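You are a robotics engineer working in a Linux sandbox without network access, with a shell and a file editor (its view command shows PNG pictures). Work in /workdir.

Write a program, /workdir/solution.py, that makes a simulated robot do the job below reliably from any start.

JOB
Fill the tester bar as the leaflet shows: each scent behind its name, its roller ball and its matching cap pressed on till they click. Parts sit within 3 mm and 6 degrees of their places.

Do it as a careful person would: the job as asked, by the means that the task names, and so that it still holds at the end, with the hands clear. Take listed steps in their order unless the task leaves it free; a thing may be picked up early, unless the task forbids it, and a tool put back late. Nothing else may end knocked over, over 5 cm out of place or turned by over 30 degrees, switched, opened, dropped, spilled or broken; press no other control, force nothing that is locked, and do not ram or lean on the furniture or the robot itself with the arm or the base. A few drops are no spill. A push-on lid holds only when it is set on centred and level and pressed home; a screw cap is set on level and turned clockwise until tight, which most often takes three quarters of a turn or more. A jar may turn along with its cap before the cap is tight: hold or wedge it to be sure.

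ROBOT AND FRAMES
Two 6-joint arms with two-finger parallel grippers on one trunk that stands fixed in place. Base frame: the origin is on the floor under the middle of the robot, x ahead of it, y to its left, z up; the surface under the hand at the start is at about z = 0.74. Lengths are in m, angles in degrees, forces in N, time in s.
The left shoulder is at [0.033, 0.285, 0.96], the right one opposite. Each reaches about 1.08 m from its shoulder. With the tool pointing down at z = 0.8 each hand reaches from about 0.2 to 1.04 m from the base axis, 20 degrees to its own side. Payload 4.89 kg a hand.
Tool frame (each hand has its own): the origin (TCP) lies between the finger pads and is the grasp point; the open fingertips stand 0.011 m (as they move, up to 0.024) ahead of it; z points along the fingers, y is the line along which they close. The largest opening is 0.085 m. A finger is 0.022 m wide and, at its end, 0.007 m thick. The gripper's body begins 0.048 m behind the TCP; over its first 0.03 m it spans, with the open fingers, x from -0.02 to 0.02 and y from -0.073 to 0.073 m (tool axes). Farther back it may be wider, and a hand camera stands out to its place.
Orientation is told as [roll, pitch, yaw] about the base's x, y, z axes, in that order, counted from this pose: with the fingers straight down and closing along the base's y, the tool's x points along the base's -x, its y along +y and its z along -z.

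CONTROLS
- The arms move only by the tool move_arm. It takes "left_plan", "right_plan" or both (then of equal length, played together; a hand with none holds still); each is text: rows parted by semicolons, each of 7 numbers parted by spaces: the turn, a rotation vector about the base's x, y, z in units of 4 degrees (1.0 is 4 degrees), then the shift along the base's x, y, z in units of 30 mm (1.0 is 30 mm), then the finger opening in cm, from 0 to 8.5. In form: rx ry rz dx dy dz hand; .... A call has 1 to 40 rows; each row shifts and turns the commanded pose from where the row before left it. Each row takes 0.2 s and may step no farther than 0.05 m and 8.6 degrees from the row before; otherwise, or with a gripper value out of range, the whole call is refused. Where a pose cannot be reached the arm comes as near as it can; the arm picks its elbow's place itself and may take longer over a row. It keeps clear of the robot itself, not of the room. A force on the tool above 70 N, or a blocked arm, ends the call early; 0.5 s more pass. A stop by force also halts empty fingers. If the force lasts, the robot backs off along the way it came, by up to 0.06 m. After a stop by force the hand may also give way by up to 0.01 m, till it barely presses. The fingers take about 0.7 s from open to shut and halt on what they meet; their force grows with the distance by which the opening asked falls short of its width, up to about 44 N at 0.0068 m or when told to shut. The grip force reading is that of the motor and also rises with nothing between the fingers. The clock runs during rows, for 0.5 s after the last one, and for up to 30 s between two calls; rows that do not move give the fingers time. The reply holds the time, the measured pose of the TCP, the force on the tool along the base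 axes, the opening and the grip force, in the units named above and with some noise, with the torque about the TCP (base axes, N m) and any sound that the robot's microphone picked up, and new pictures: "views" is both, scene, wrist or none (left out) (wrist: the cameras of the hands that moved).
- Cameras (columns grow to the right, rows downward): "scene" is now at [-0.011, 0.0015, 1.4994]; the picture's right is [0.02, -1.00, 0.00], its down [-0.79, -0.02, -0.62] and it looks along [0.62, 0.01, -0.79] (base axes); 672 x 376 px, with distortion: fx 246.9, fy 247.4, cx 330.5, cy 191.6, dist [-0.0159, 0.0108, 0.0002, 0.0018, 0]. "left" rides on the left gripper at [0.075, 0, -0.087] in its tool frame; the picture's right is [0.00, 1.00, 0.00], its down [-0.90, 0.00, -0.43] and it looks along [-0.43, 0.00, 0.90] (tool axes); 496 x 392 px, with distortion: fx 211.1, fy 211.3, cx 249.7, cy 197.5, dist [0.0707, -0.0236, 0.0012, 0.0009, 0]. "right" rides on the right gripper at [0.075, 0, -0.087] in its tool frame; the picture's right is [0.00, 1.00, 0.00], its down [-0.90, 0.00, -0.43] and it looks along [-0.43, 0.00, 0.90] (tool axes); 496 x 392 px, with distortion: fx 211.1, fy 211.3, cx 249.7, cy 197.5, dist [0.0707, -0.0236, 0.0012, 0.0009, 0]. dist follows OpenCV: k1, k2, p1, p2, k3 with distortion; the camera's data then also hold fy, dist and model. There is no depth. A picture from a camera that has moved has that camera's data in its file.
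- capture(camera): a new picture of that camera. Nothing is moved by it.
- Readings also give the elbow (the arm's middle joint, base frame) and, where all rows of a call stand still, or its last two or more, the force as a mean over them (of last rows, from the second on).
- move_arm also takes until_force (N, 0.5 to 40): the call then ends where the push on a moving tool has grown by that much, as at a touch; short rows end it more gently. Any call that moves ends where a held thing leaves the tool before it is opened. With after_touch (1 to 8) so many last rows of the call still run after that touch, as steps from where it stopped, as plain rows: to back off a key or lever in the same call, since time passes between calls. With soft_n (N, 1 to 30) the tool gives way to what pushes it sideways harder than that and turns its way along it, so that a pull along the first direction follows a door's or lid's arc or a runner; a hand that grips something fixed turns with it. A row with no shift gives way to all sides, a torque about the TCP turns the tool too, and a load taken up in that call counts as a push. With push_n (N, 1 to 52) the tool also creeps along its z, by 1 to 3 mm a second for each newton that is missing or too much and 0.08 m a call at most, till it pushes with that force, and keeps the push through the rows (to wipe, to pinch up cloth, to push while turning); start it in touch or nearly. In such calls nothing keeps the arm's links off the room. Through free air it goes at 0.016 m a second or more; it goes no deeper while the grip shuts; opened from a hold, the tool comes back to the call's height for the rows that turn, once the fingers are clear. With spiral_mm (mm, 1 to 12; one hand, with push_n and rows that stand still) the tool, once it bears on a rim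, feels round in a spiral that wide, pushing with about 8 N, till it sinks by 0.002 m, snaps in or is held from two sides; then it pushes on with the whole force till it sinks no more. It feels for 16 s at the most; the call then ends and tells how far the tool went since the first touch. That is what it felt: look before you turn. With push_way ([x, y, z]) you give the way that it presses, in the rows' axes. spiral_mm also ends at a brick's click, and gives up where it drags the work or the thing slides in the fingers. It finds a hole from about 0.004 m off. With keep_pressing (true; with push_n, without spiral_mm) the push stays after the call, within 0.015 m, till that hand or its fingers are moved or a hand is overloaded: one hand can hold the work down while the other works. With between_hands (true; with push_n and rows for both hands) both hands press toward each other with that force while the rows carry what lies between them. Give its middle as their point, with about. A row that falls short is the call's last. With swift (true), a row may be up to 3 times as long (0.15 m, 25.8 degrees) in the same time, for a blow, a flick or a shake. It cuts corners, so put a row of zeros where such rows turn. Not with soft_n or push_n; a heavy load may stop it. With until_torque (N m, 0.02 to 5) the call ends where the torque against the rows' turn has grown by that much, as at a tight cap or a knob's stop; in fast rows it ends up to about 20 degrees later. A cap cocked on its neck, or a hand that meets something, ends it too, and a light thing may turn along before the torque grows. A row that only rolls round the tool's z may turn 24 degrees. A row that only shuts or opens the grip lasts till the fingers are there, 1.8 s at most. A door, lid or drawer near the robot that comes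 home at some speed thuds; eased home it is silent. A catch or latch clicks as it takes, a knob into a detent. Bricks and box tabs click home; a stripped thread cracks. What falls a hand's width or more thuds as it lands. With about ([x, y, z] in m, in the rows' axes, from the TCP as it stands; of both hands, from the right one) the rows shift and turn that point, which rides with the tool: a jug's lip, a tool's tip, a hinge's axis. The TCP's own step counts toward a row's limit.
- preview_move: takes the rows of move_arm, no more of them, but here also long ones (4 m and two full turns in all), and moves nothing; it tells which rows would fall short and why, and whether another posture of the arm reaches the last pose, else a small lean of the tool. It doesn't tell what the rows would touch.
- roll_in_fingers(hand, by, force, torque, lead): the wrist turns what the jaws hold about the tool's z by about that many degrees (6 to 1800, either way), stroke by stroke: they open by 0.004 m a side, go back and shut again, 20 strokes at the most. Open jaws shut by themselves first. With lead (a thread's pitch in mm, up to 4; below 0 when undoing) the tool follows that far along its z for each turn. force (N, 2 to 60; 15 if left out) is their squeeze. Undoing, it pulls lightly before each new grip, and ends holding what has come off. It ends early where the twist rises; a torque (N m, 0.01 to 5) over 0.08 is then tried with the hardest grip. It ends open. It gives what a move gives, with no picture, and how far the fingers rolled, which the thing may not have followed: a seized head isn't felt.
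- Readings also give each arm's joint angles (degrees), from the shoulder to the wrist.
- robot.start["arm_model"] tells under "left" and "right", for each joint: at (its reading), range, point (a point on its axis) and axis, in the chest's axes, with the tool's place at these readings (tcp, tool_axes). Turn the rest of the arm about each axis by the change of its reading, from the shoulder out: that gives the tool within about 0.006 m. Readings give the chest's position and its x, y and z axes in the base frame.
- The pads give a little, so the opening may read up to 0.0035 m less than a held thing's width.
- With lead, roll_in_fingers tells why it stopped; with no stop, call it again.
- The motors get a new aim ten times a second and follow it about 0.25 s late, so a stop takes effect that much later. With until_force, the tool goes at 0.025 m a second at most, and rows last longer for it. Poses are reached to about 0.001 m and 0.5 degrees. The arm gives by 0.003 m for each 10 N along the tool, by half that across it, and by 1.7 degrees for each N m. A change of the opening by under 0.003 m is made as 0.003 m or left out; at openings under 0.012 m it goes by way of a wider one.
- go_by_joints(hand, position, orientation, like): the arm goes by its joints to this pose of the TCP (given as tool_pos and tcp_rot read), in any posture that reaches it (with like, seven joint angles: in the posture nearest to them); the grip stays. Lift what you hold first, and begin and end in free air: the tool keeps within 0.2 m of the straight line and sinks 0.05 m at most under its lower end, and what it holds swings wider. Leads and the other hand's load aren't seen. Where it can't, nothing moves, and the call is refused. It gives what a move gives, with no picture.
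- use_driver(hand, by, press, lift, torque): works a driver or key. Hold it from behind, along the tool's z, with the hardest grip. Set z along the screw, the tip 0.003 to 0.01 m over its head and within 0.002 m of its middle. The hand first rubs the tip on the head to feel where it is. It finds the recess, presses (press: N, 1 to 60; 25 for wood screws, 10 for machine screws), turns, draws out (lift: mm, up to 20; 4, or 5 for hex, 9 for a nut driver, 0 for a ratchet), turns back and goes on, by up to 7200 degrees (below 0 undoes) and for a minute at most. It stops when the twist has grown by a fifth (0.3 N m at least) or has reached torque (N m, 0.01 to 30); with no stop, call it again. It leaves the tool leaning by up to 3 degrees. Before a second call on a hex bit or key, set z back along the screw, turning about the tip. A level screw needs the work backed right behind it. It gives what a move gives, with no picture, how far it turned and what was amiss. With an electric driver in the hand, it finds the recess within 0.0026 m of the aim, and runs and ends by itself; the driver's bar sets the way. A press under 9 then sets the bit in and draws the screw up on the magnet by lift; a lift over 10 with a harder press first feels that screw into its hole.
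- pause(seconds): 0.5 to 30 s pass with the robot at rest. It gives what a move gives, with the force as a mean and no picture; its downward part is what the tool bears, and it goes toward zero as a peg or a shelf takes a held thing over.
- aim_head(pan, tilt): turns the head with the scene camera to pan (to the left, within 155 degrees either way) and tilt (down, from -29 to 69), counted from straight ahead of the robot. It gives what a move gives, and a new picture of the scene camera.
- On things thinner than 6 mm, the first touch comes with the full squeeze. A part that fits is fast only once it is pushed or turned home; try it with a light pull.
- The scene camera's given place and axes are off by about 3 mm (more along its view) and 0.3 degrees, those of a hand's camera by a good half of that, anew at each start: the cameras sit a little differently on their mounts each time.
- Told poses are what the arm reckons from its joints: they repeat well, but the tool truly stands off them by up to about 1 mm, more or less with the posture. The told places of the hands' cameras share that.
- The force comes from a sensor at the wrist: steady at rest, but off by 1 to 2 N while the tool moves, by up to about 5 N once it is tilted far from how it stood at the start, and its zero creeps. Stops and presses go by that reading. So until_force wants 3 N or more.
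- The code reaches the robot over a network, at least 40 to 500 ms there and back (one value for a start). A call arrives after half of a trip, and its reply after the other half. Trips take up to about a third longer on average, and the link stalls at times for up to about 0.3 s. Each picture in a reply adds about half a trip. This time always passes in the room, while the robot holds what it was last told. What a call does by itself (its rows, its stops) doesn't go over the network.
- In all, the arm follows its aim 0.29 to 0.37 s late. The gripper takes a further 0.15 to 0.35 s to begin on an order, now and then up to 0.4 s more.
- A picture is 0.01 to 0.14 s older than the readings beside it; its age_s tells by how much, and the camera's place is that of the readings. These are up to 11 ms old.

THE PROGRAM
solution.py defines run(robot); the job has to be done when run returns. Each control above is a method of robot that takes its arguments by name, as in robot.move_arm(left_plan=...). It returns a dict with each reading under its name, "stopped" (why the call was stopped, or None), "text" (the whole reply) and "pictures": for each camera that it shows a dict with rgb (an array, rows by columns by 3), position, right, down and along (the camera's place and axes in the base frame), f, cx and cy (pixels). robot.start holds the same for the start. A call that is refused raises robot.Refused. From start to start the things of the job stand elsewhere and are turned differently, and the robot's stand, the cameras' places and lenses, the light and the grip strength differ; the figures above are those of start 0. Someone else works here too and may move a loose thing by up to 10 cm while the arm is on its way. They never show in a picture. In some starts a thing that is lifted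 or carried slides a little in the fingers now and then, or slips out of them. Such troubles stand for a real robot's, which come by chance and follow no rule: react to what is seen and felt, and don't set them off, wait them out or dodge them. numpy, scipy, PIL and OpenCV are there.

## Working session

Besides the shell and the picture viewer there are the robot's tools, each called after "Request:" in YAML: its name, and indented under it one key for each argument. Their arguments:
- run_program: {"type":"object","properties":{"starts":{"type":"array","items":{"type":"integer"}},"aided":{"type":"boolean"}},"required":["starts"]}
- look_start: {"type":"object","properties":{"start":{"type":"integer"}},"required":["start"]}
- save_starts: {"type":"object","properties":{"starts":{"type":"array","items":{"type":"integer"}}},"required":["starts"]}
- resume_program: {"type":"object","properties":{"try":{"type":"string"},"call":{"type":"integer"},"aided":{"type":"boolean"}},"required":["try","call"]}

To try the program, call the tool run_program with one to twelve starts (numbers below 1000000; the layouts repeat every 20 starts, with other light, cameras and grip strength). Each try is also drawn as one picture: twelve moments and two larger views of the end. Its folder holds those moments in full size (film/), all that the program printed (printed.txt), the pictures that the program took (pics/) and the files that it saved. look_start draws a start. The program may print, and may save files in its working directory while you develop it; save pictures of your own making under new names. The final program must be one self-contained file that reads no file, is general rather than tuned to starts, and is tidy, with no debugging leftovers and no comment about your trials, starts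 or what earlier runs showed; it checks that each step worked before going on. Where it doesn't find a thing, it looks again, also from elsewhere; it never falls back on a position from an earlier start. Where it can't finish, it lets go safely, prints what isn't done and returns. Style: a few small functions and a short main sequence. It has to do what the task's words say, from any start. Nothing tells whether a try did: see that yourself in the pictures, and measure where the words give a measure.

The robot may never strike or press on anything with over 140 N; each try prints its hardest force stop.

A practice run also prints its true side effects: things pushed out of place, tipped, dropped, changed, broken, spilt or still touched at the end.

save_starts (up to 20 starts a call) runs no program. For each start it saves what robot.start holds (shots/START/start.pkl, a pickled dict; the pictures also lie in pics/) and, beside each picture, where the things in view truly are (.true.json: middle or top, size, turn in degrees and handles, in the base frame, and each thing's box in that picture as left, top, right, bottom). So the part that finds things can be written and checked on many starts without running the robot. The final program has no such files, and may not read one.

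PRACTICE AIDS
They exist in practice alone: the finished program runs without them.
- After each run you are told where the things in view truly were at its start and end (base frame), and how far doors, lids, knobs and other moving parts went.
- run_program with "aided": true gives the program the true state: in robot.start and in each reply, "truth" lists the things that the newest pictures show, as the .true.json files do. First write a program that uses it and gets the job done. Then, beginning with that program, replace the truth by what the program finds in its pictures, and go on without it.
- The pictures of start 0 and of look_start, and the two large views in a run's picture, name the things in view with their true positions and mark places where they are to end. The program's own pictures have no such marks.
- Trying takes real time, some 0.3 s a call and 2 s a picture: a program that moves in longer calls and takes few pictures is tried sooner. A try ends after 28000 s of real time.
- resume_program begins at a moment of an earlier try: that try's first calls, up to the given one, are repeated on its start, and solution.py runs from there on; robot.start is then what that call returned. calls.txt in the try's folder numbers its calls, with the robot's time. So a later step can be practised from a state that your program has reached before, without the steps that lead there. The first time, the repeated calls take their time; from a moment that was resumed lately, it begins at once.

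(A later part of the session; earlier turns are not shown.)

View /tmp/a.png

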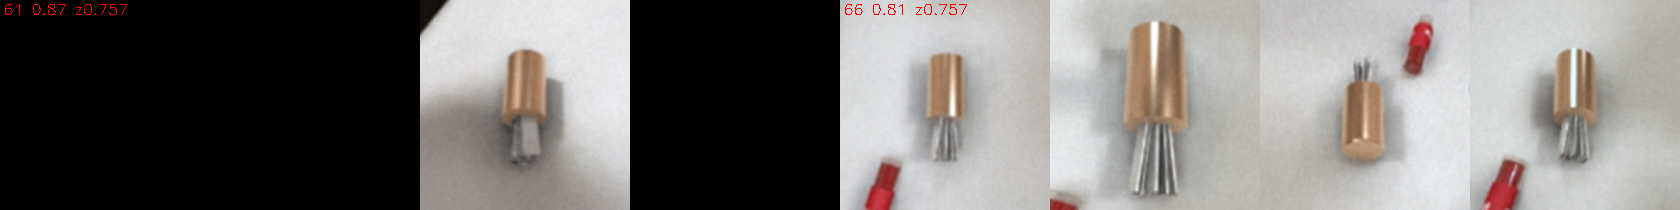

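```bash
cd /workdir/dev; ls; cat p1.py
```

```text
a.png
anom.py
b.png
build.sh
c.png
col1.py
crop.py
data.py
e1.py
e2.py
e3.py
e4.py
e5.py
e6.py
e7.py
e8.py
geo.py
hook.py
lg.py
lib0.py
m0.png
m1.png
m2.png
m3.png
m4.png
mont.py
mounts.pkl
p1.py
p2.py
p2_old.py
p3.py
p3_old.py
p4.py
p4_old.py
sol.py
st1.py
st2.py
t_cal.py
t_card.py
t_cl.py
t_cl2.py
t_cup.py
t_drop.py
t_end.py
t_hov.py
t_lie.py
t_list.py
t_mem.py
t_near.py
t_near2.py
t_par.py
t_plan.py
t_reach.py
t_rep.py
t_white.py
t_white2.py
t_z.py
tile.py
top.py
truth.py
up.py
v_core.py
v_parts.py
zoom.py
"""Fill a scent tester bar: bottles, roller balls, caps, blotter cup and header card."""
import itertools
from dataclasses import dataclass

import cv2
import numpy as np
from numpy.linalg import inv, norm
from scipy.optimize import least_squares
from scipy.spatial import cKDTree
from scipy.spatial.transform import Rotation

TABLE = 0.74
BAR_TOP = TABLE + 0.034
# A colour is a hue and the spread allowed about it, in degrees; the scents run from left to right.
SCENTS = dict(peony=(324, 32), rose=(358, 30), fern=(120, 60), lilac=(264, 42), lagoon=(216, 42), honey=(47, 26))
TAN, CRIMSON, PALE = (26, 28), (354, 36), None
UP = np.array([0.0, 0.0, 1.0])


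# ---------------------------------------------------------------- geometry

def frame(at=(0, 0, 0), turn=(0, 0, 0)):
    """A 4x4 frame from a place and a rotation vector in degrees."""
    result = np.eye(4)
    result[:3, :3] = Rotation.from_rotvec(turn, degrees=True).as_matrix()
    result[:3, 3] = at
    return result


def shifted(pose, shift, turn=(0, 0, 0)):
    """The pose turned about its own origin and shifted, both in base axes."""
    result = frame(turn=turn) @ pose
    result[:3, 3] = pose[:3, 3] + shift
    return result


def carried(pose, points):
    return np.asarray(points) @ pose[:3, :3].T + pose[:3, 3]


def unit(vector):
    return vector / norm(vector)


def heading(vector):
    return np.degrees(np.arctan2(vector[1], vector[0]))


def rings(*circles, count=32):
    """Points on circles (radius, height) about the z axis."""
    angle = np.linspace(0, 2 * np.pi, count, endpoint=False)
    return np.array([(r * np.cos(a), r * np.sin(a), z) for r, z in circles for a in angle])


def lattice(xs, ys, zs):
    return np.array(list(itertools.product(xs, ys, zs)), float)


# ---------------------------------------------------------------- pictures

class View:
    """A white-balanced picture with its camera."""

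    def __init__(self, picture, mount=np.eye(4)):
        told = np.eye(4)
        told[:3] = np.transpose([picture[k] for k in ("right", "down", "along", "position")])
        self.pose = told @ mount
        self.lens = np.array([[picture["f"], 0, picture["cx"]],
                              [0, picture["fy"], picture["cy"]], [0, 0, 1]])
        self.dist = np.array(picture["dist"], float)
        rgb = np.float32(picture["rgb"])
        light = rgb.sum(2)
        self.rgb = rgb / np.median(rgb[light >= np.percentile(light, 70)], axis=0)
        dark = np.uint8(cv2.blur(self.rgb.max(2), (3, 3)) < 0.27)
        _, regions = cv2.connectedComponents(cv2.morphologyEx(dark, cv2.MORPH_OPEN, np.ones((5, 5))))
        hand = np.isin(regions, regions[-3]) & (regions > 0)
        self.clear = np.uint8(cv2.dilate(np.uint8(hand), np.ones((5, 5))) == 0)
        self.keys, self.masks = {}, {}

    def project(self, points, pose=None):
        pose = self.pose if pose is None else pose
        local = (points - pose[:3, 3]) @ pose[:3, :3]
        x, y = np.moveaxis(np.clip(local[..., :2] / np.maximum(local[..., 2:], 1e-3), -1.9, 1.9), -1, 0)
        k1, k2, p1, p2 = self.dist[:4]
        r = x * x + y * y
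        gain = 1 + np.minimum(r, 3.5) * (k1 + k2 * np.minimum(r, 3.5))
        bent = np.stack([x * gain + 2 * p1 * x * y + p2 * (r + 2 * x * x),
                         y * gain + 2 * p2 * x * y + p1 * (r + 2 * y * y)], -1)
        return bent * self.lens.diagonal()[:2] + self.lens[:2, 2]

    def at_height(self, pixels, z):
        """Where the rays through these pixels meet a level plane."""
        flat = cv2.undistortPoints(np.float64(pixels).reshape(-1, 1, 2), self.lens, self.dist)[:, 0]
        rays = np.c_[flat, np.ones(len(flat))] @ self.pose[:3, :3].T
        return self.pose[:3, 3] + rays * ((z - self.pose[2, 3]) / np.minimum(rays[:, 2:], -1e-3))

    def key(self, colour):
        """An image that is high where the picture has this colour; PALE means small light spots."""
        if colour not in self.keys and colour is PALE:
            filled = cv2.morphologyEx(self.rgb.mean(2), cv2.MORPH_CLOSE, np.ones((3, 3)))
            self.keys = {colour: cv2.morphologyEx(filled, cv2.MORPH_TOPHAT, np.ones((25, 25)))}
        elif colour not in self.keys:
            own = cv2.cvtColor(np.float32([[[colour[0], 1, 1]]]), cv2.COLOR_HSV2RGB)[0, 0]
            own = unit(own - own.mean())
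            other = np.cross(own, unit(np.ones(3))) / np.tan(np.radians(colour[1]))
            self.keys = {colour: self.rgb @ own - abs(self.rgb @ np.float32(other))}
        return self.keys[colour]

    def mask(self, colour):
        if colour not in self.masks:
            self.masks[colour] = cv2.blur(self.key(colour), (3, 3)) > 0.04 + 0.05 * self.rgb.mean(2)
        return self.masks[colour]

    def overlap(self, colour, coloured, whole):
        """How well a body's coloured part matches a patch, from 0 to 1; None if it is out of sight."""
        outlines = [self.project(points) for points in (coloured, whole)]
        pad = int(max(2, 0.2 * np.ptp(outlines[0], axis=0).min()))
        low, high = np.int32(outlines[1].min(0)) - pad, np.int32(outlines[1].max(0)) + pad + 2
        if (low < 0).any() or (high > self.clear.shape[::-1]).any():
            return None
        inside, body = (cv2.fillConvexPoly(np.zeros((high - low)[::-1], np.uint8),
                                           cv2.convexHull(np.int32((pixels - low) * 16)), 1, shift=4)
                        for pixels in outlines)
        window = np.s_[low[1]:high[1], low[0]:high[0]]
        clear, patch = self.clear[window], self.mask(colour)[window]
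        around = (cv2.dilate(body, np.ones((2 * pad + 1,) * 2)) - body) * clear
        if (inside * clear).sum() < 0.7 * inside.sum():
            return None
        return (inside * clear * patch).sum() / (inside * clear + around * patch).sum()

    def blobs(self, colour, z):
        """The middles of the patches of this colour, taken to lie at height z."""
        _, _, stats, middles = cv2.connectedComponentsWithStats(np.uint8(self.mask(colour)))
        middles = middles[1:][stats[1:, cv2.CC_STAT_AREA] >= 12]
        return self.at_height(middles, z) if len(middles) else np.zeros((0, 3))


def sample(image, pixels):
    """The image's values at these pixels; zero outside it."""
    rows = np.array_split(np.float32(pixels).reshape(1, -1, 2), pixels.size // 60000 + 1, axis=1)
    values = np.hstack([cv2.remap(image, row, None, cv2.INTER_LINEAR) for row in rows])
    return values.reshape(pixels.shape[:-1] + image.shape[2:])


def find_edges(view, colour, points, reach):
    """Match the outline of a convex body to the picture: points, normals, edge places, weights."""
    pixels = view.project(points)
    hull = cv2.convexHull(np.float32(pixels), returnPoints=False).ravel()
    first, second = hull, np.roll(hull, -1)
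    sides = pixels[second] - pixels[first]
    length = norm(sides, axis=1) + 1e-9
    along = np.linspace(0, length.sum(), int(np.clip(length.sum() / 1.5, 4, 150)), endpoint=False)
    side = np.searchsorted(np.cumsum(length), along)
    share = ((np.cumsum(length)[side] - along) / length[side])[:, None]
    rim = points[first[side]] * share + points[second[side]] * (1 - share)
    normal = sides[side, ::-1] * (1, -1) / length[side, None]
    steps = np.arange(-reach - 1, reach + 1.1, 0.5)
    probes = view.project(rim)[:, None] + normal[:, None] * steps[:, None]
    profile = sample(view.key(colour), probes)
    fall = profile[:, :-2] - profile[:, 2:]
    peak = np.argmax(fall[:, 1:-1] * np.exp(-0.5 * (steps[2:-2] / reach) ** 2), axis=1) + 1
    mass = np.maximum(fall - 0.5 * fall[np.arange(len(peak)), peak, None], 0)
    mass *= abs(steps[1:-1] - steps[peak + 1, None]) <= 1.5
    offset = mass @ steps[1:-1] / (mass.sum(1) + 1e-9)
    weight = np.clip(fall[np.arange(len(peak)), peak] / 0.08, 0, 1) * sample(view.clear, probes).min(1)
    return rim, normal, (view.project(rim) * normal).sum(1) + offset, weight


def fit(views, bodies, pose, slack, mount_slack=None, reaches=(4, 3, 2, 2)):
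    """Move a pose, by about its slack (mm, degrees), till its bodies' outlines meet the pictures' edges.

    With mount_slack the camera's place on its mount is fitted as well.
    Returns the pose, the share of the outline that met an edge, and the mount.
    """
    slack = np.r_[slack, np.zeros(6) if mount_slack is None else mount_slack, 0.5]
    free = slack > 0

    def unpack(values):
        full = np.zeros(13)
        full[free] = values * slack[free]
        return shifted(pose, full[:3] / 1000, full[3:6]), frame(full[6:9] / 1000, full[9:12])

    def misses(values):
        now, mount = unpack(values)
        blur = values[-1] * slack[-1]
        return np.concatenate([(view.project(carried(now, rim), view.pose @ mount) * normal).sum(1) - place + blur
                               for view, rim, normal, place, _ in edges])

    values = np.zeros(free.sum())
    for reach in reaches:
        now, mount = unpack(values)
        edges = []
        for view in views:
            placed, view.pose = view.pose, view.pose @ mount
            found = [find_edges(view, colour, carried(now, points), reach) for colour, points in bodies]
            view.pose = placed
            rim, normal, place, weight = map(np.concatenate, zip(*found))
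            edges.append((view, carried(inv(now), rim), normal, place, weight))
        weight = np.concatenate([edge[-1] for edge in edges])
        for _ in range(3):
            miss = misses(values)
            trust = weight / (1 + (miss / (0.3 * reach)) ** 2)
            slope = np.transpose([(misses(values + step) - miss) / 0.01 for step in 0.01 * np.eye(len(values))])
            values = values - np.linalg.solve((slope.T * trust) @ slope + np.eye(len(values)),
                                              slope.T @ (trust * miss) + values)
    now, mount = unpack(values)
    return now, (weight * (abs(misses(values)) < 1)).sum() / max((weight > 0).sum(), 20), mount


# ---------------------------------------------------------------- the bar
# Its frame lies in the middle of its top: x toward the back, y to the left.

SOCKETS = {scent: np.array([-0.004, 0.132 - 0.044 * i, -0.024]) for i, scent in enumerate(SCENTS)}
LABELS = [(SCENTS[scent], lattice((-0.043, -0.021), socket[1] + np.array([-0.019, 0.019]), [0]))
          for scent, socket in SOCKETS.items()]


def spot_bar(view):
    """The rough frame of the bar from its row of coloured names, or None."""
    names = np.array([points.mean(0) for _, points in LABELS])
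    blobs = [view.blobs(colour, BAR_TOP) for colour, _ in LABELS]
    best, best_score = None, 3.0
    for i, j in itertools.combinations(range(len(names)), 2):
        for a, b in itertools.product(blobs[i], blobs[j]):
            if abs(norm(a - b) / norm(names[i] - names[j]) - 1) < 0.1:
                pose = frame(turn=UP * (heading(a - b) - 90))
                pose[:3, 3] = (a + b) / 2 - carried(pose, (names[i] + names[j]) / 2)
                score = sum(np.exp(-(norm(found - name, axis=1).min() / 0.012) ** 2)
                            for found, name in zip(blobs, carried(pose, names)) if len(found))
                if score > best_score:
                    best, best_score = pose, score
    return best


def stereo(a, b):
    """Points on the things that two neighbouring views both show."""
    base, focal = b.pose[:3, 3] - a.pose[:3, 3], 240.0
    ahead = unit(np.cross(base, np.cross((0.15, 0, -1), base)))
    u, v = np.mgrid[-300:300, -260:260].transpose(0, 2, 1) / focal
    rays = u[..., None] * unit(base) + v[..., None] * np.cross(ahead, unit(base)) + ahead
    maps = [view.project(view.pose[:3, 3] + rays) for view in (a, b)]
    images = [np.uint8(np.clip(sample(cv2.GaussianBlur(view.rgb, (0, 0), 0.7), pixels) * 170, 0, 255))
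              for view, pixels in zip((a, b), maps)]
    matcher = cv2.StereoSGBM_create(16, 64, 5, P1=600, P2=2400, disp12MaxDiff=1, uniquenessRatio=15,
                                    speckleWindowSize=60, speckleRange=1, mode=cv2.STEREO_SGBM_MODE_HH)
    shift = matcher.compute(*images) / 16
    textured = abs(cv2.Sobel(images[0].mean(2), cv2.CV_64F, 1, 0)) > 24
    good = (shift > 17) & textured & (cv2.erode(sample(a.clear, maps[0]), np.ones((7, 7))) > 0)
    points = a.pose[:3, 3] + rays[good] * (focal * norm(base) / shift[good])[:, None]
    return thinned(points[points[:, 2] > TABLE + 0.009], 0.003)


def thinned(points, cell):
    return points[np.unique(np.round(points / cell), axis=0, return_index=True)[1]]


def relief(views):
    """The points above the table on which at least two pairs of views agree."""
    clouds = [stereo(a, b) for a, b in zip(views[::2], views[1::2])]
    points = np.vstack(clouds)
    votes = sum(cKDTree(cloud).query(points, distance_upper_bound=0.005)[0] < 1 for cloud in clouds if len(cloud))
    return thinned(points[votes >= 2], 0.003)


def on_edges(views, points):
    """The points that lie on an edge in most of the near views that show them."""
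    hits = seen = 0
    for view in views:
        edges = cv2.morphologyEx(cv2.GaussianBlur(view.rgb, (0, 0), 0.8), cv2.MORPH_GRADIENT, np.ones((3, 3)))
        pixels = view.project(points)
        shown = (sample(view.clear, pixels) > 0) & (norm(points - view.pose[:3, 3], axis=1) < 0.48)
        hits, seen = hits + shown * (sample(edges.max(2), pixels) > 0.08), seen + shown
    return points[hits >= 0.75 * np.maximum(seen, 1)]
```

```bash
cd /workdir/dev; cat p2.py
```

```text
# ---------------------------------------------------------------- the parts
# A part's frame lies in the middle of its foot, with z toward its top.

@dataclass(eq=False)
class Kind:
    name: str
    radius: float
    height: float
    band: tuple             # the stretch of its height that shows its colour when it stands
    hold: float             # the height at which the pads take it
    entry: float            # the height over its seat at which it can first touch
    short: float            # how far short of its seat it may stop and still be in
    likeness: float         # the least likeness that counts as seeing it
    flank: tuple = None     # the mean radius and the stretch that show its colour when it lies
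    telltale: tuple = None  # a radius and a height that show its colour, as they would not end for end
    foot: float = TABLE
    clicks: bool = False

    def __post_init__(self):
        self.shell = rings(*itertools.product((0, self.radius), np.linspace(0, self.height, 8)), count=16)
        self.whole = rings((self.radius, 0), (self.radius, self.height))
        radius, *stretch = self.flank or (self.radius, *self.band)
        self.coloured = {False: rings(*((self.radius, z) for z in self.band)),
                         True: rings(*((radius, z) for z in stretch))}


BOTTLE = Kind("bottle", 0.0100, 0.066, (0.022, 0.050), 0.050, 0.024, 0.009, 0.50,
              flank=(0.0093, 0.003, 0.051), telltale=(0.0091, 0.042))
ROLLER = Kind("roller ball", 0.0065, 0.023, (0.0085, 0.0175), 0.018, 0.008, 0.004, 0.55,
              flank=(0.0056, 0, 0.021), telltale=(0.0054, 0.016), foot=TABLE + 0.006, clicks=True)
CAP = Kind("cap", 0.0108, 0.032, (0, 0.032), 0.024, 0.025, 0.005, 0.60, telltale=(0.003, 0.032), clicks=True)
CUP = Kind("blotter cup", 0.0168, 0.089, (0, 0.056), 0.040, 0.024, 0.009, 0.33, telltale=(0.003, 0))
CARD = Kind("header card", 0.0015, 0.130, (0.122, 0.130), 0.115, 0.024, 0.009, 0.45, foot=TABLE + 0.004)
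CARD.shell = lattice([0], np.linspace(-0.085, 0.085, 29), np.linspace(0, CARD.height, 22))
ARC = np.linspace(0, np.pi, 9)
SCALLOPS = [(CRIMSON, np.c_[np.full(9, -CARD.radius), y + 0.007 * np.cos(ARC), CARD.height - 0.008 * np.sin(ARC)])
            for y in (np.arange(12) - 5.5) * 0.17 / 12]
KINDS = [BOTTLE, ROLLER, CAP, CUP, CARD]


@dataclass(eq=False)
class Part:
    name: str
    kind: Kind
    colour: tuple
    seat: np.ndarray        # where its foot belongs, in the bar's frame
    below: "Part" = None    # the part that has to be in first
    pose: np.ndarray = None
    done: bool = False
    tries: int = 0

    @property
    def lying(self):
        return self.pose is not None and lies(self.pose)

    @property
    def middle(self):
        return middle_of(self.kind, self.pose)


def list_parts():
    parts = []
    for scent, socket in SOCKETS.items():
        bottle = Part(f"{scent} bottle", BOTTLE, SCENTS[scent], socket)
        roller = Part(f"{scent} roller ball", ROLLER, PALE, socket + UP * 0.058, bottle)
        parts += [bottle, roller, Part(f"{scent} cap", CAP, SCENTS[scent], socket + UP * 0.056, roller)]
    return parts + [Part(CUP.name, CUP, TAN, np.array([0.0015, -0.1335, -0.024])),
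                    Part(CARD.name, CARD, CRIMSON, np.array([0.0355, 0.022, -0.024]))]


def lies(pose):
    return bool(abs(pose[2, 2]) < 0.5)


def middle_of(kind, pose):
    """The middle of the coloured stretch of a part with this frame."""
    return carried(pose, kind.coloured[lies(pose)].mean(0))


def overlaps(views, kind, colour, pose):
    coloured = carried(pose, kind.coloured[lies(pose)])
    whole = coloured if lies(pose) else carried(pose, kind.whole)
    return np.array([view.overlap(colour, coloured, whole) for view in views], float)


def likeness(views, kind, colour, pose):
    """The overlap with the pictures in the better half of the views that show the place."""
    seen = overlaps(views, kind, colour, pose)
    seen = np.sort(seen[seen >= 0])[::-1]
    count = max(min(2, len(views)), (len(seen) + 1) // 2)
    return seen[:count].sum() / count


def resting(kind, spot, toward=None):
    """The frame of a part that stands on a spot, or lies on it with its top toward a heading."""
    if toward is None:
        return frame(spot)
    pose = frame(turn=UP * toward) @ frame(turn=(0, 90, 0))
    return shifted(pose, spot + UP * kind.radius - middle_of(kind, pose))


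def search(views, kind, colour, floor, lying, allowed, keep):
    """The places on a floor that look most like such a part, as (likeness, frame)."""
    rise = kind.radius if lying else np.mean(kind.band)
    spots = thinned(np.vstack([view.blobs(colour, floor + rise) for view in views]), 0.006)
    guesses = [resting(kind, spot - UP * rise, toward) for spot in spots if allowed(spot)
               for toward in ((0, 45, 90, 135) if lying else (None,))]
    scores = [likeness(views, kind, colour, pose) for pose in guesses]
    found = []
    for score, pose in sorted(zip(scores, guesses), key=lambda item: -item[0]):
        if len(found) == keep or score < 0.3:
            break
        if all(norm(middle_of(kind, pose) - middle_of(kind, other)) > 0.015 for _, other in found):
            good = list(itertools.compress(views, overlaps(views, kind, colour, pose) > 0.5 * score))
            pose, _, _ = fit(good, [(colour, kind.coloured[lying])], pose, (5, 5, 0.5, 0, 0, 20 * lying))
            found.append((likeness(views, kind, colour, pose), pose))
    return found


def spot_card(views):
    """The rough frame of the header card, with x toward its back, from its crimson top edge; or None."""
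    xs, ys, height = np.arange(0.25, 1.05, 0.002), np.arange(-0.55, 0.55, 0.002), CARD.height - 0.003
    grid = lattice(xs, ys, [CARD.foot + height]).reshape(len(xs), len(ys), 3)
    votes = np.minimum(sum(sample(np.float32(view.mask(CRIMSON)), view.project(grid)) for view in views) / 4, 1)
    patch = np.moveaxis(np.mgrid[-55:56, -55:56, :1][..., 0], 0, -1) * 0.002
    best, best_score = None, 0.35
    for turn in range(-70, 71, 2):
        across, along, _ = np.moveaxis(abs(carried(frame(turn=-UP * turn), patch)), -1, 0)
        line, beyond = (across < 0.003) & (along < 0.085), (across < 0.003) & (abs(along - 0.095) < 0.01)
        beside = (abs(across - 0.012) < 0.003) & (along < 0.085)
        score = cv2.filter2D(votes, -1, (np.float32(line) - beyond - 0.35 * beside) / line.sum())
        if score.max() > best_score:
            best, best_score = frame(grid.reshape(-1, 3)[score.argmax()] - UP * height, UP * turn), score.max()
    return best


def refit(views, part):
    """Correct a part's frame by these views, and tell whether they show it there."""
    kind = part.kind
    if kind is CARD:
        views = [view for view in views if carried(inv(part.pose), view.pose[:3, 3])[0] < -0.05]
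        if not views:
            return False
        part.pose, score, _ = fit(views, SCALLOPS, part.pose, (3, 3, 0.3, 0, 0, 2))
    else:
        slack = (4, 4, 2 if kind is BOTTLE and not part.lying else 0.1, 0, 0, 15 * part.lying)
        bodies = [(part.colour, kind.coloured[part.lying])]
        part.pose, _, _ = fit(views, bodies, part.pose, slack, reaches=(6, 4, 3, 2, 2))
        score = likeness(views[-1:], kind, part.colour, part.pose)
    return score > kind.likeness


def right_way_round(views, part):
    """A lying part's frame, or that frame end for end, whichever these views bear out."""
    radius, height = part.kind.telltale
    probes = lattice([0], (-radius, radius), height + np.array([-0.001, 0, 0.001]))
    poses = part.pose, part.pose @ frame(2 * part.kind.coloured[True].mean(0), (180, 0, 0))
    shown = [sum(sample(view.key(part.colour), view.project(carried(pose, probes))).mean() for view in views)
             for pose in poses]
    return poses[np.argmax(shown)], shown
```

```bash
cd /workdir/dev; cat p3.py; cat hook.py; cat e8.py; cat build.sh
```

```text
# ---------------------------------------------------------------- the arms

WIDE = 0.085
TIPS = 0.023                # how far the fingertips stand ahead of the TCP
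TRAVEL = TABLE + 0.215      # the height of the TCP at which a hand and its load clear the table's things
DOWN = np.diag([-1.0, 1.0, -1.0])
STILL = np.zeros(3)


class Setback(Exception):
    """A step that did not work out."""


def tool(at, yaw=0, pitch=0, roll=0):
    pose = frame(at)
    pose[:3, :3] = Rotation.from_euler("xyz", (roll, pitch, yaw), degrees=True).as_matrix() @ DOWN
    return pose


def angles(pose):
    """The roll, pitch and yaw of a pose of the tool."""
    return Rotation.from_matrix(pose[:3, :3] @ DOWN).as_euler("xyz", degrees=True)


def raised(pose, z=TRAVEL):
    return shifted(pose, UP * max(0, z - pose[2, 3]))


def clearance(points, pose, opening):
    """How far the hand keeps from the nearest few of these points; below zero it meets them."""
    points = points[points[:, 2] > carried(pose, [(-0.011, 0, TIPS), (0.011, 0, TIPS)])[:, 2].min() + 0.002]
    x, y, z = carried(inv(pose), points).T
    boxes = [(-0.011, 0.011, opening / 2 + 0.007, TIPS), (-0.011, 0.011, opening / 2 + 0.013, 0.016),
             (-0.02, 0.02, opening / 2 + 0.03, -0.018), (-0.02, 0.02, opening / 2 + 0.042, -0.03),
             (-0.02, 0.02, 0.066, -0.05), (-0.056, 0.1, 0.045, -0.081)]
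    beyond = np.array([(np.maximum(low - x, x - high), abs(y) - side, z - end) for low, high, side, end in boxes])
    gaps = (norm(np.maximum(beyond, 0), axis=1) + np.minimum(beyond.max(1), 0)).min(0)
    return np.partition(np.r_[gaps, 1, 1, 1], 2)[2]


class Arm:
    def __init__(self, robot, side):
        self.robot, self.side, self.sign = robot, side, 1 if side == "left" else -1
        self.mount, self.opening, self.clicks = np.eye(4), WIDE, 0
        self.source = None  # the pose at which the hand took what it holds
        self.read(robot.start)

    def read(self, reply):
        self.pose = tool(reply[f"{self.side}_tool_pos"], *reply[f"{self.side}_tcp_rot"][::-1])
        self.width = reply[f"{self.side}_gripper_width"]
        self.push = reply[f"{self.side}_ft_force"][2]
        self.clicks += "snap" in str(reply.get("heard"))

    def look(self):
        return View(self.robot.capture(camera=self.side)["pictures"][self.side], self.mount)

    def look_from(self, pose):
        """A view from this pose, with the empty fingers wide open."""
        self.move(raised(self.pose))
        self.opening = WIDE
        self.travel(pose)
        if self.width < WIDE - 0.005:
            self.grip(WIDE)
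        return self.look()

    def reaches(self, pose):
        """Whether the arm is neither stretched, folded nor wound up at this pose, and clear of the robot."""
        wrist, yaw = carried(pose, (0, 0, -0.242)), self.sign * angles(pose)[2]
        ahead, aside = wrist[0], self.sign * wrist[1]
        wrist = wrist - (0.06, 0.42 * self.sign, 0.96)
        out = np.sqrt(max(wrist[:2] @ wrist[:2] - 0.133 ** 2, 0))
        lean = np.arctan2(pose[:2, 2] @ unit(wrist[:2]), -pose[2, 2])
        span = np.hypot(out - 0.1 * np.cos(lean), wrist[2] - 0.1 * np.sin(lean))
        return (0.25 < span < 0.805 and (-170 if aside < 0.4 else -130) < yaw < 121
                and ahead > (0.2 if abs(aside) < 0.14 else 0.34) and aside > -0.33)

    def play(self, rows, **options):
        """Run rows of (turn, shift), and tell whether they ended at a touch that was asked for."""
        for first in range(0, len(rows), 40):
            plan = ";".join(" ".join(f"{value:.4f}" for value in (*turn / 4, *shift / 0.03, self.opening * 100))
                            for turn, shift in rows[first:first + 40])
            reply = self.robot.move_arm(**{f"{self.side}_plan": plan}, views="none", **options)
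            self.read(reply)
            if reply["stopped"] and "as much as was asked" not in reply["stopped"]:
                raise Setback(reply["stopped"])
            if reply["stopped"]:
                return True
        return False

    def move(self, goal):
        for tolerance in (1, 2, 3):
            start, end, shift = angles(self.pose), angles(goal), goal[:3, 3] - self.pose[:3, 3]
            if norm(shift) < 0.001 * tolerance and abs(end - start).max() < 0.5 * tolerance:
                return
            count = int(max(norm(shift) / 0.04, abs(end - start).sum() / 8)) + 1
            way = Rotation.from_euler("xyz", np.linspace(start, end, count + 1), degrees=True)
            self.play([(turn, shift / count) for turn in (way[1:] * way[:-1].inv()).as_rotvec(degrees=True)])
        if norm(goal[:3, 3] - self.pose[:3, 3]) > 0.005:
            raise Setback(f"the {self.side} arm falls short")

    def travel(self, goal, z=TRAVEL):
        """Go up, across and down."""
        for pose in (raised(self.pose, z), raised(goal, z), goal):
            self.move(pose)

    def settle(self, goal, point):
        """Bring a point that rides with the tool closely over where the goal pose has it."""
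        self.move(goal)
        for _ in range(3):
            miss = carried(goal, point) - carried(self.pose, point)
            if norm(miss[:2]) > 0.0005:
                self.play([(STILL, 0.7 * miss)])

    def lower(self, depth, force, step=0.002):
        """Go straight down till the tool bears with that force, and tell whether it does."""
        count = int(abs(depth) / step) + 1
        return self.play([(STILL, -UP * depth / count)] * count, until_force=force)

    def grip(self, opening):
        self.opening, self.source = opening, None
        self.play([(STILL, STILL)])

    def park(self):
        self.travel(tool((0.45, 0.5 * self.sign, 1.05)))


# ---- dev hook
import pickle as _pk, functools as _ft, time as _time
_LOG, _N = [], [0]
def _note(tag, **k):
    _LOG.append(dict(tag=tag, call=_N[0], **k))
class _Spy:
    def __init__(s, r): s.r, s.start, s.Refused = r, r.start, r.Refused
    def __getattr__(s, name):
        def call(**k):
            d = getattr(s.r, name)(**k); _N[0] += 1
            _note('call', name=name, args={a: b for a, b in k.items() if 'plan' not in a}, side='left' if 'left_plan' in k or k.get('camera') == 'left' else 'right',
                  d={a: b for a, b in d.items() if a not in ('pictures', 'text', 'arm_model')})
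            return d
        return call
def _wrap(owner, name, after):
    f = owner[name] if isinstance(owner, dict) else getattr(owner, name)
    def g(*a, **k):
        t = _time.process_time(); n = _N[0]
        try: r = f(*a, **k)
        except Setback:
            if name == 'insert': _note(name, first=n, cpu=0, **after(False, *a, **k))
            raise
        _note(name, first=n, cpu=_time.process_time() - t, **after(r, *a, **k)); return r
    owner.__setitem__(name, g) if isinstance(owner, dict) else setattr(owner, name, g)
_G = globals()
_wrap(Bench, 'calibrate', lambda r, b, arm: dict(side=arm.side, mount=arm.mount, bar=b.bar))
_wrap(Bench, 'survey', lambda r, b: dict(bar=b.bar, clutter=np.float32(b.clutter), parts={p.name: p.pose for p in b.parts if not p.done}))
_wrap(Bench, 'sight_bar', lambda r, b, v: dict(ok=r, bar=b.bar))
_wrap(_G, 'refit', lambda r, v, p: dict(ok=r, part=p.name, pose=p.pose, n=len(v)))
_wrap(_G, 'plan', lambda r, b, p, *a: dict(part=p.name, side=r[0].side, grasp=p.pose @ r[1].pose, release=r[2] @ r[1].pose, width=r[1].width,
      gaps=[min(clearance(q, pose, r[1].opening) for q in b.obstacles(p)) for pose in (p.pose @ r[1].pose, r[2] @ r[1].pose)]))
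_wrap(_G, 'pick', lambda r, a, p, g: dict(part=p.name, held=r))
_wrap(_G, 'insert', lambda r, a, p, h, g: dict(part=p.name, ok=r is None, goal=g, pose=a.pose @ h))
_wrap(_G, 'press', lambda r, a, p, c: dict(part=p.name, push=a.push))
_wrap(_G, 'end_shade', lambda r, v, p: dict(part=p.name, shade=r))
_wrap(_G, 'fit_in', lambda r, b, p: dict(part=p.name))
_print, _run = print, run
def print(*a):
    _note('print', text=' '.join(map(str, a))); _print(_N[0], ' '.join(map(str, a))[:150])
def run(robot):
    try:
        _note('start', d={a: b for a, b in robot.start.items() if a not in ('pictures', 'text', 'arm_model')})
        _run(_Spy(robot))
    finally:
        _pk.dump(_LOG, open('log.pkl', 'wb'))

def _things(d):
    t=d.get('truth') or []; return t['things'] if isinstance(t,dict) else t
def _exp(robot):
    b=Bench(robot);b.find_bar()
    for arm in b.arms: b.calibrate(arm)
    b.survey()
    rng=np.random.default_rng(int(robot.start['left_tool_pos'][0]*1e4))
    todo=[p for k,n in ((BOTTLE,4),(ROLLER,4),(CUP,1),(CAP,2)) for p in rng.permutation([p for p in b.parts if p.kind is k and p.pose is not None and not p.lying])[:n]]
    for p in todo:
        try:
            arm,grip,_=plan(b,p,grips_on(p),spins(p.pose)[:1]);pick(b.use(arm),p,grip)
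            h=rng.choice([.05,.10,.15]);arm.move(shifted(arm.pose,UP*h));arm.grip(grip.opening+.01)
            d=robot.pause(seconds=3);arm.move(raised(arm.pose));_note('drop',part=p.name,h=h,at=p.middle,heard=d.get('heard'));p.pose=None
        except Setback as s: print(p.name,s);withdraw(b.busy)
    n=len(_LOG);first=_N[0];views=b.scan();T={}
    for e in _LOG[n:]:
        if e.get('name')=='capture':
            for t in _things(e['d']): T[t['name'],tuple(np.round(t['centre'],2))]=t
    _note('scan',first=first,T=list(T.values()))
    for t in T.values():
        kind=BOTTLE if 'bottle' in t['name'] else ROLLER if 'roller' in t['name'] else CUP if 'cup' in t['name'] else None
        if kind is None or t['tilt']<45: continue
        colour=SCENTS[t['name'].split()[0]] if kind is BOTTLE else PALE if kind is ROLLER else TAN
        F=search(views,kind,colour,True,lambda s:norm((s-t['centre'])[:2])<(.03 if kind is CUP else .012),1)
        p=Part(t['name'],kind,colour,None,pose=F[0][1] if F else resting(kind,np.array(t['centre']),0))
        mid=carried(p.pose,kind.coloured.mean(0));ax=p.pose[:3,2];first=_N[0]
        yaw=min([heading(ax),heading(-ax)],key=abs)
        poses=[tool(mid*(1,1,0)+UP*TRAVEL,yaw),tool(mid+UP*.075,yaw)]+[tool(mid-.075*w+UP*.13,heading(w)) for w in (ax,-ax)]
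        arm=max(b.arms,key=lambda a:(sum(map(a.reaches,poses)),a is b.busy));got=[]
        for i,P in enumerate(poses):
            if arm.reaches(P) and clearance(np.vstack([b.clutter]+b.shells()),P,WIDE)>.005:
                try: b.use(arm).look_from(P);got.append((i,_N[0]))
                except Setback as s: print(s);withdraw(arm)
        _note('near',t=t,pose=p.pose,score=F[0][0] if F else 0,got=got)
    b.busy.park()
_run=_exp
#!/bin/bash
cd /workdir/dev
cat p1.py p2.py p3.py p4.py > sol.py
if [ "$1" = final ]; then cp sol.py ../solution.py; else cat sol.py ${1:-hook.py} > ../solution.py; fi
python3 -c "import sol" && wc -l sol.py
```

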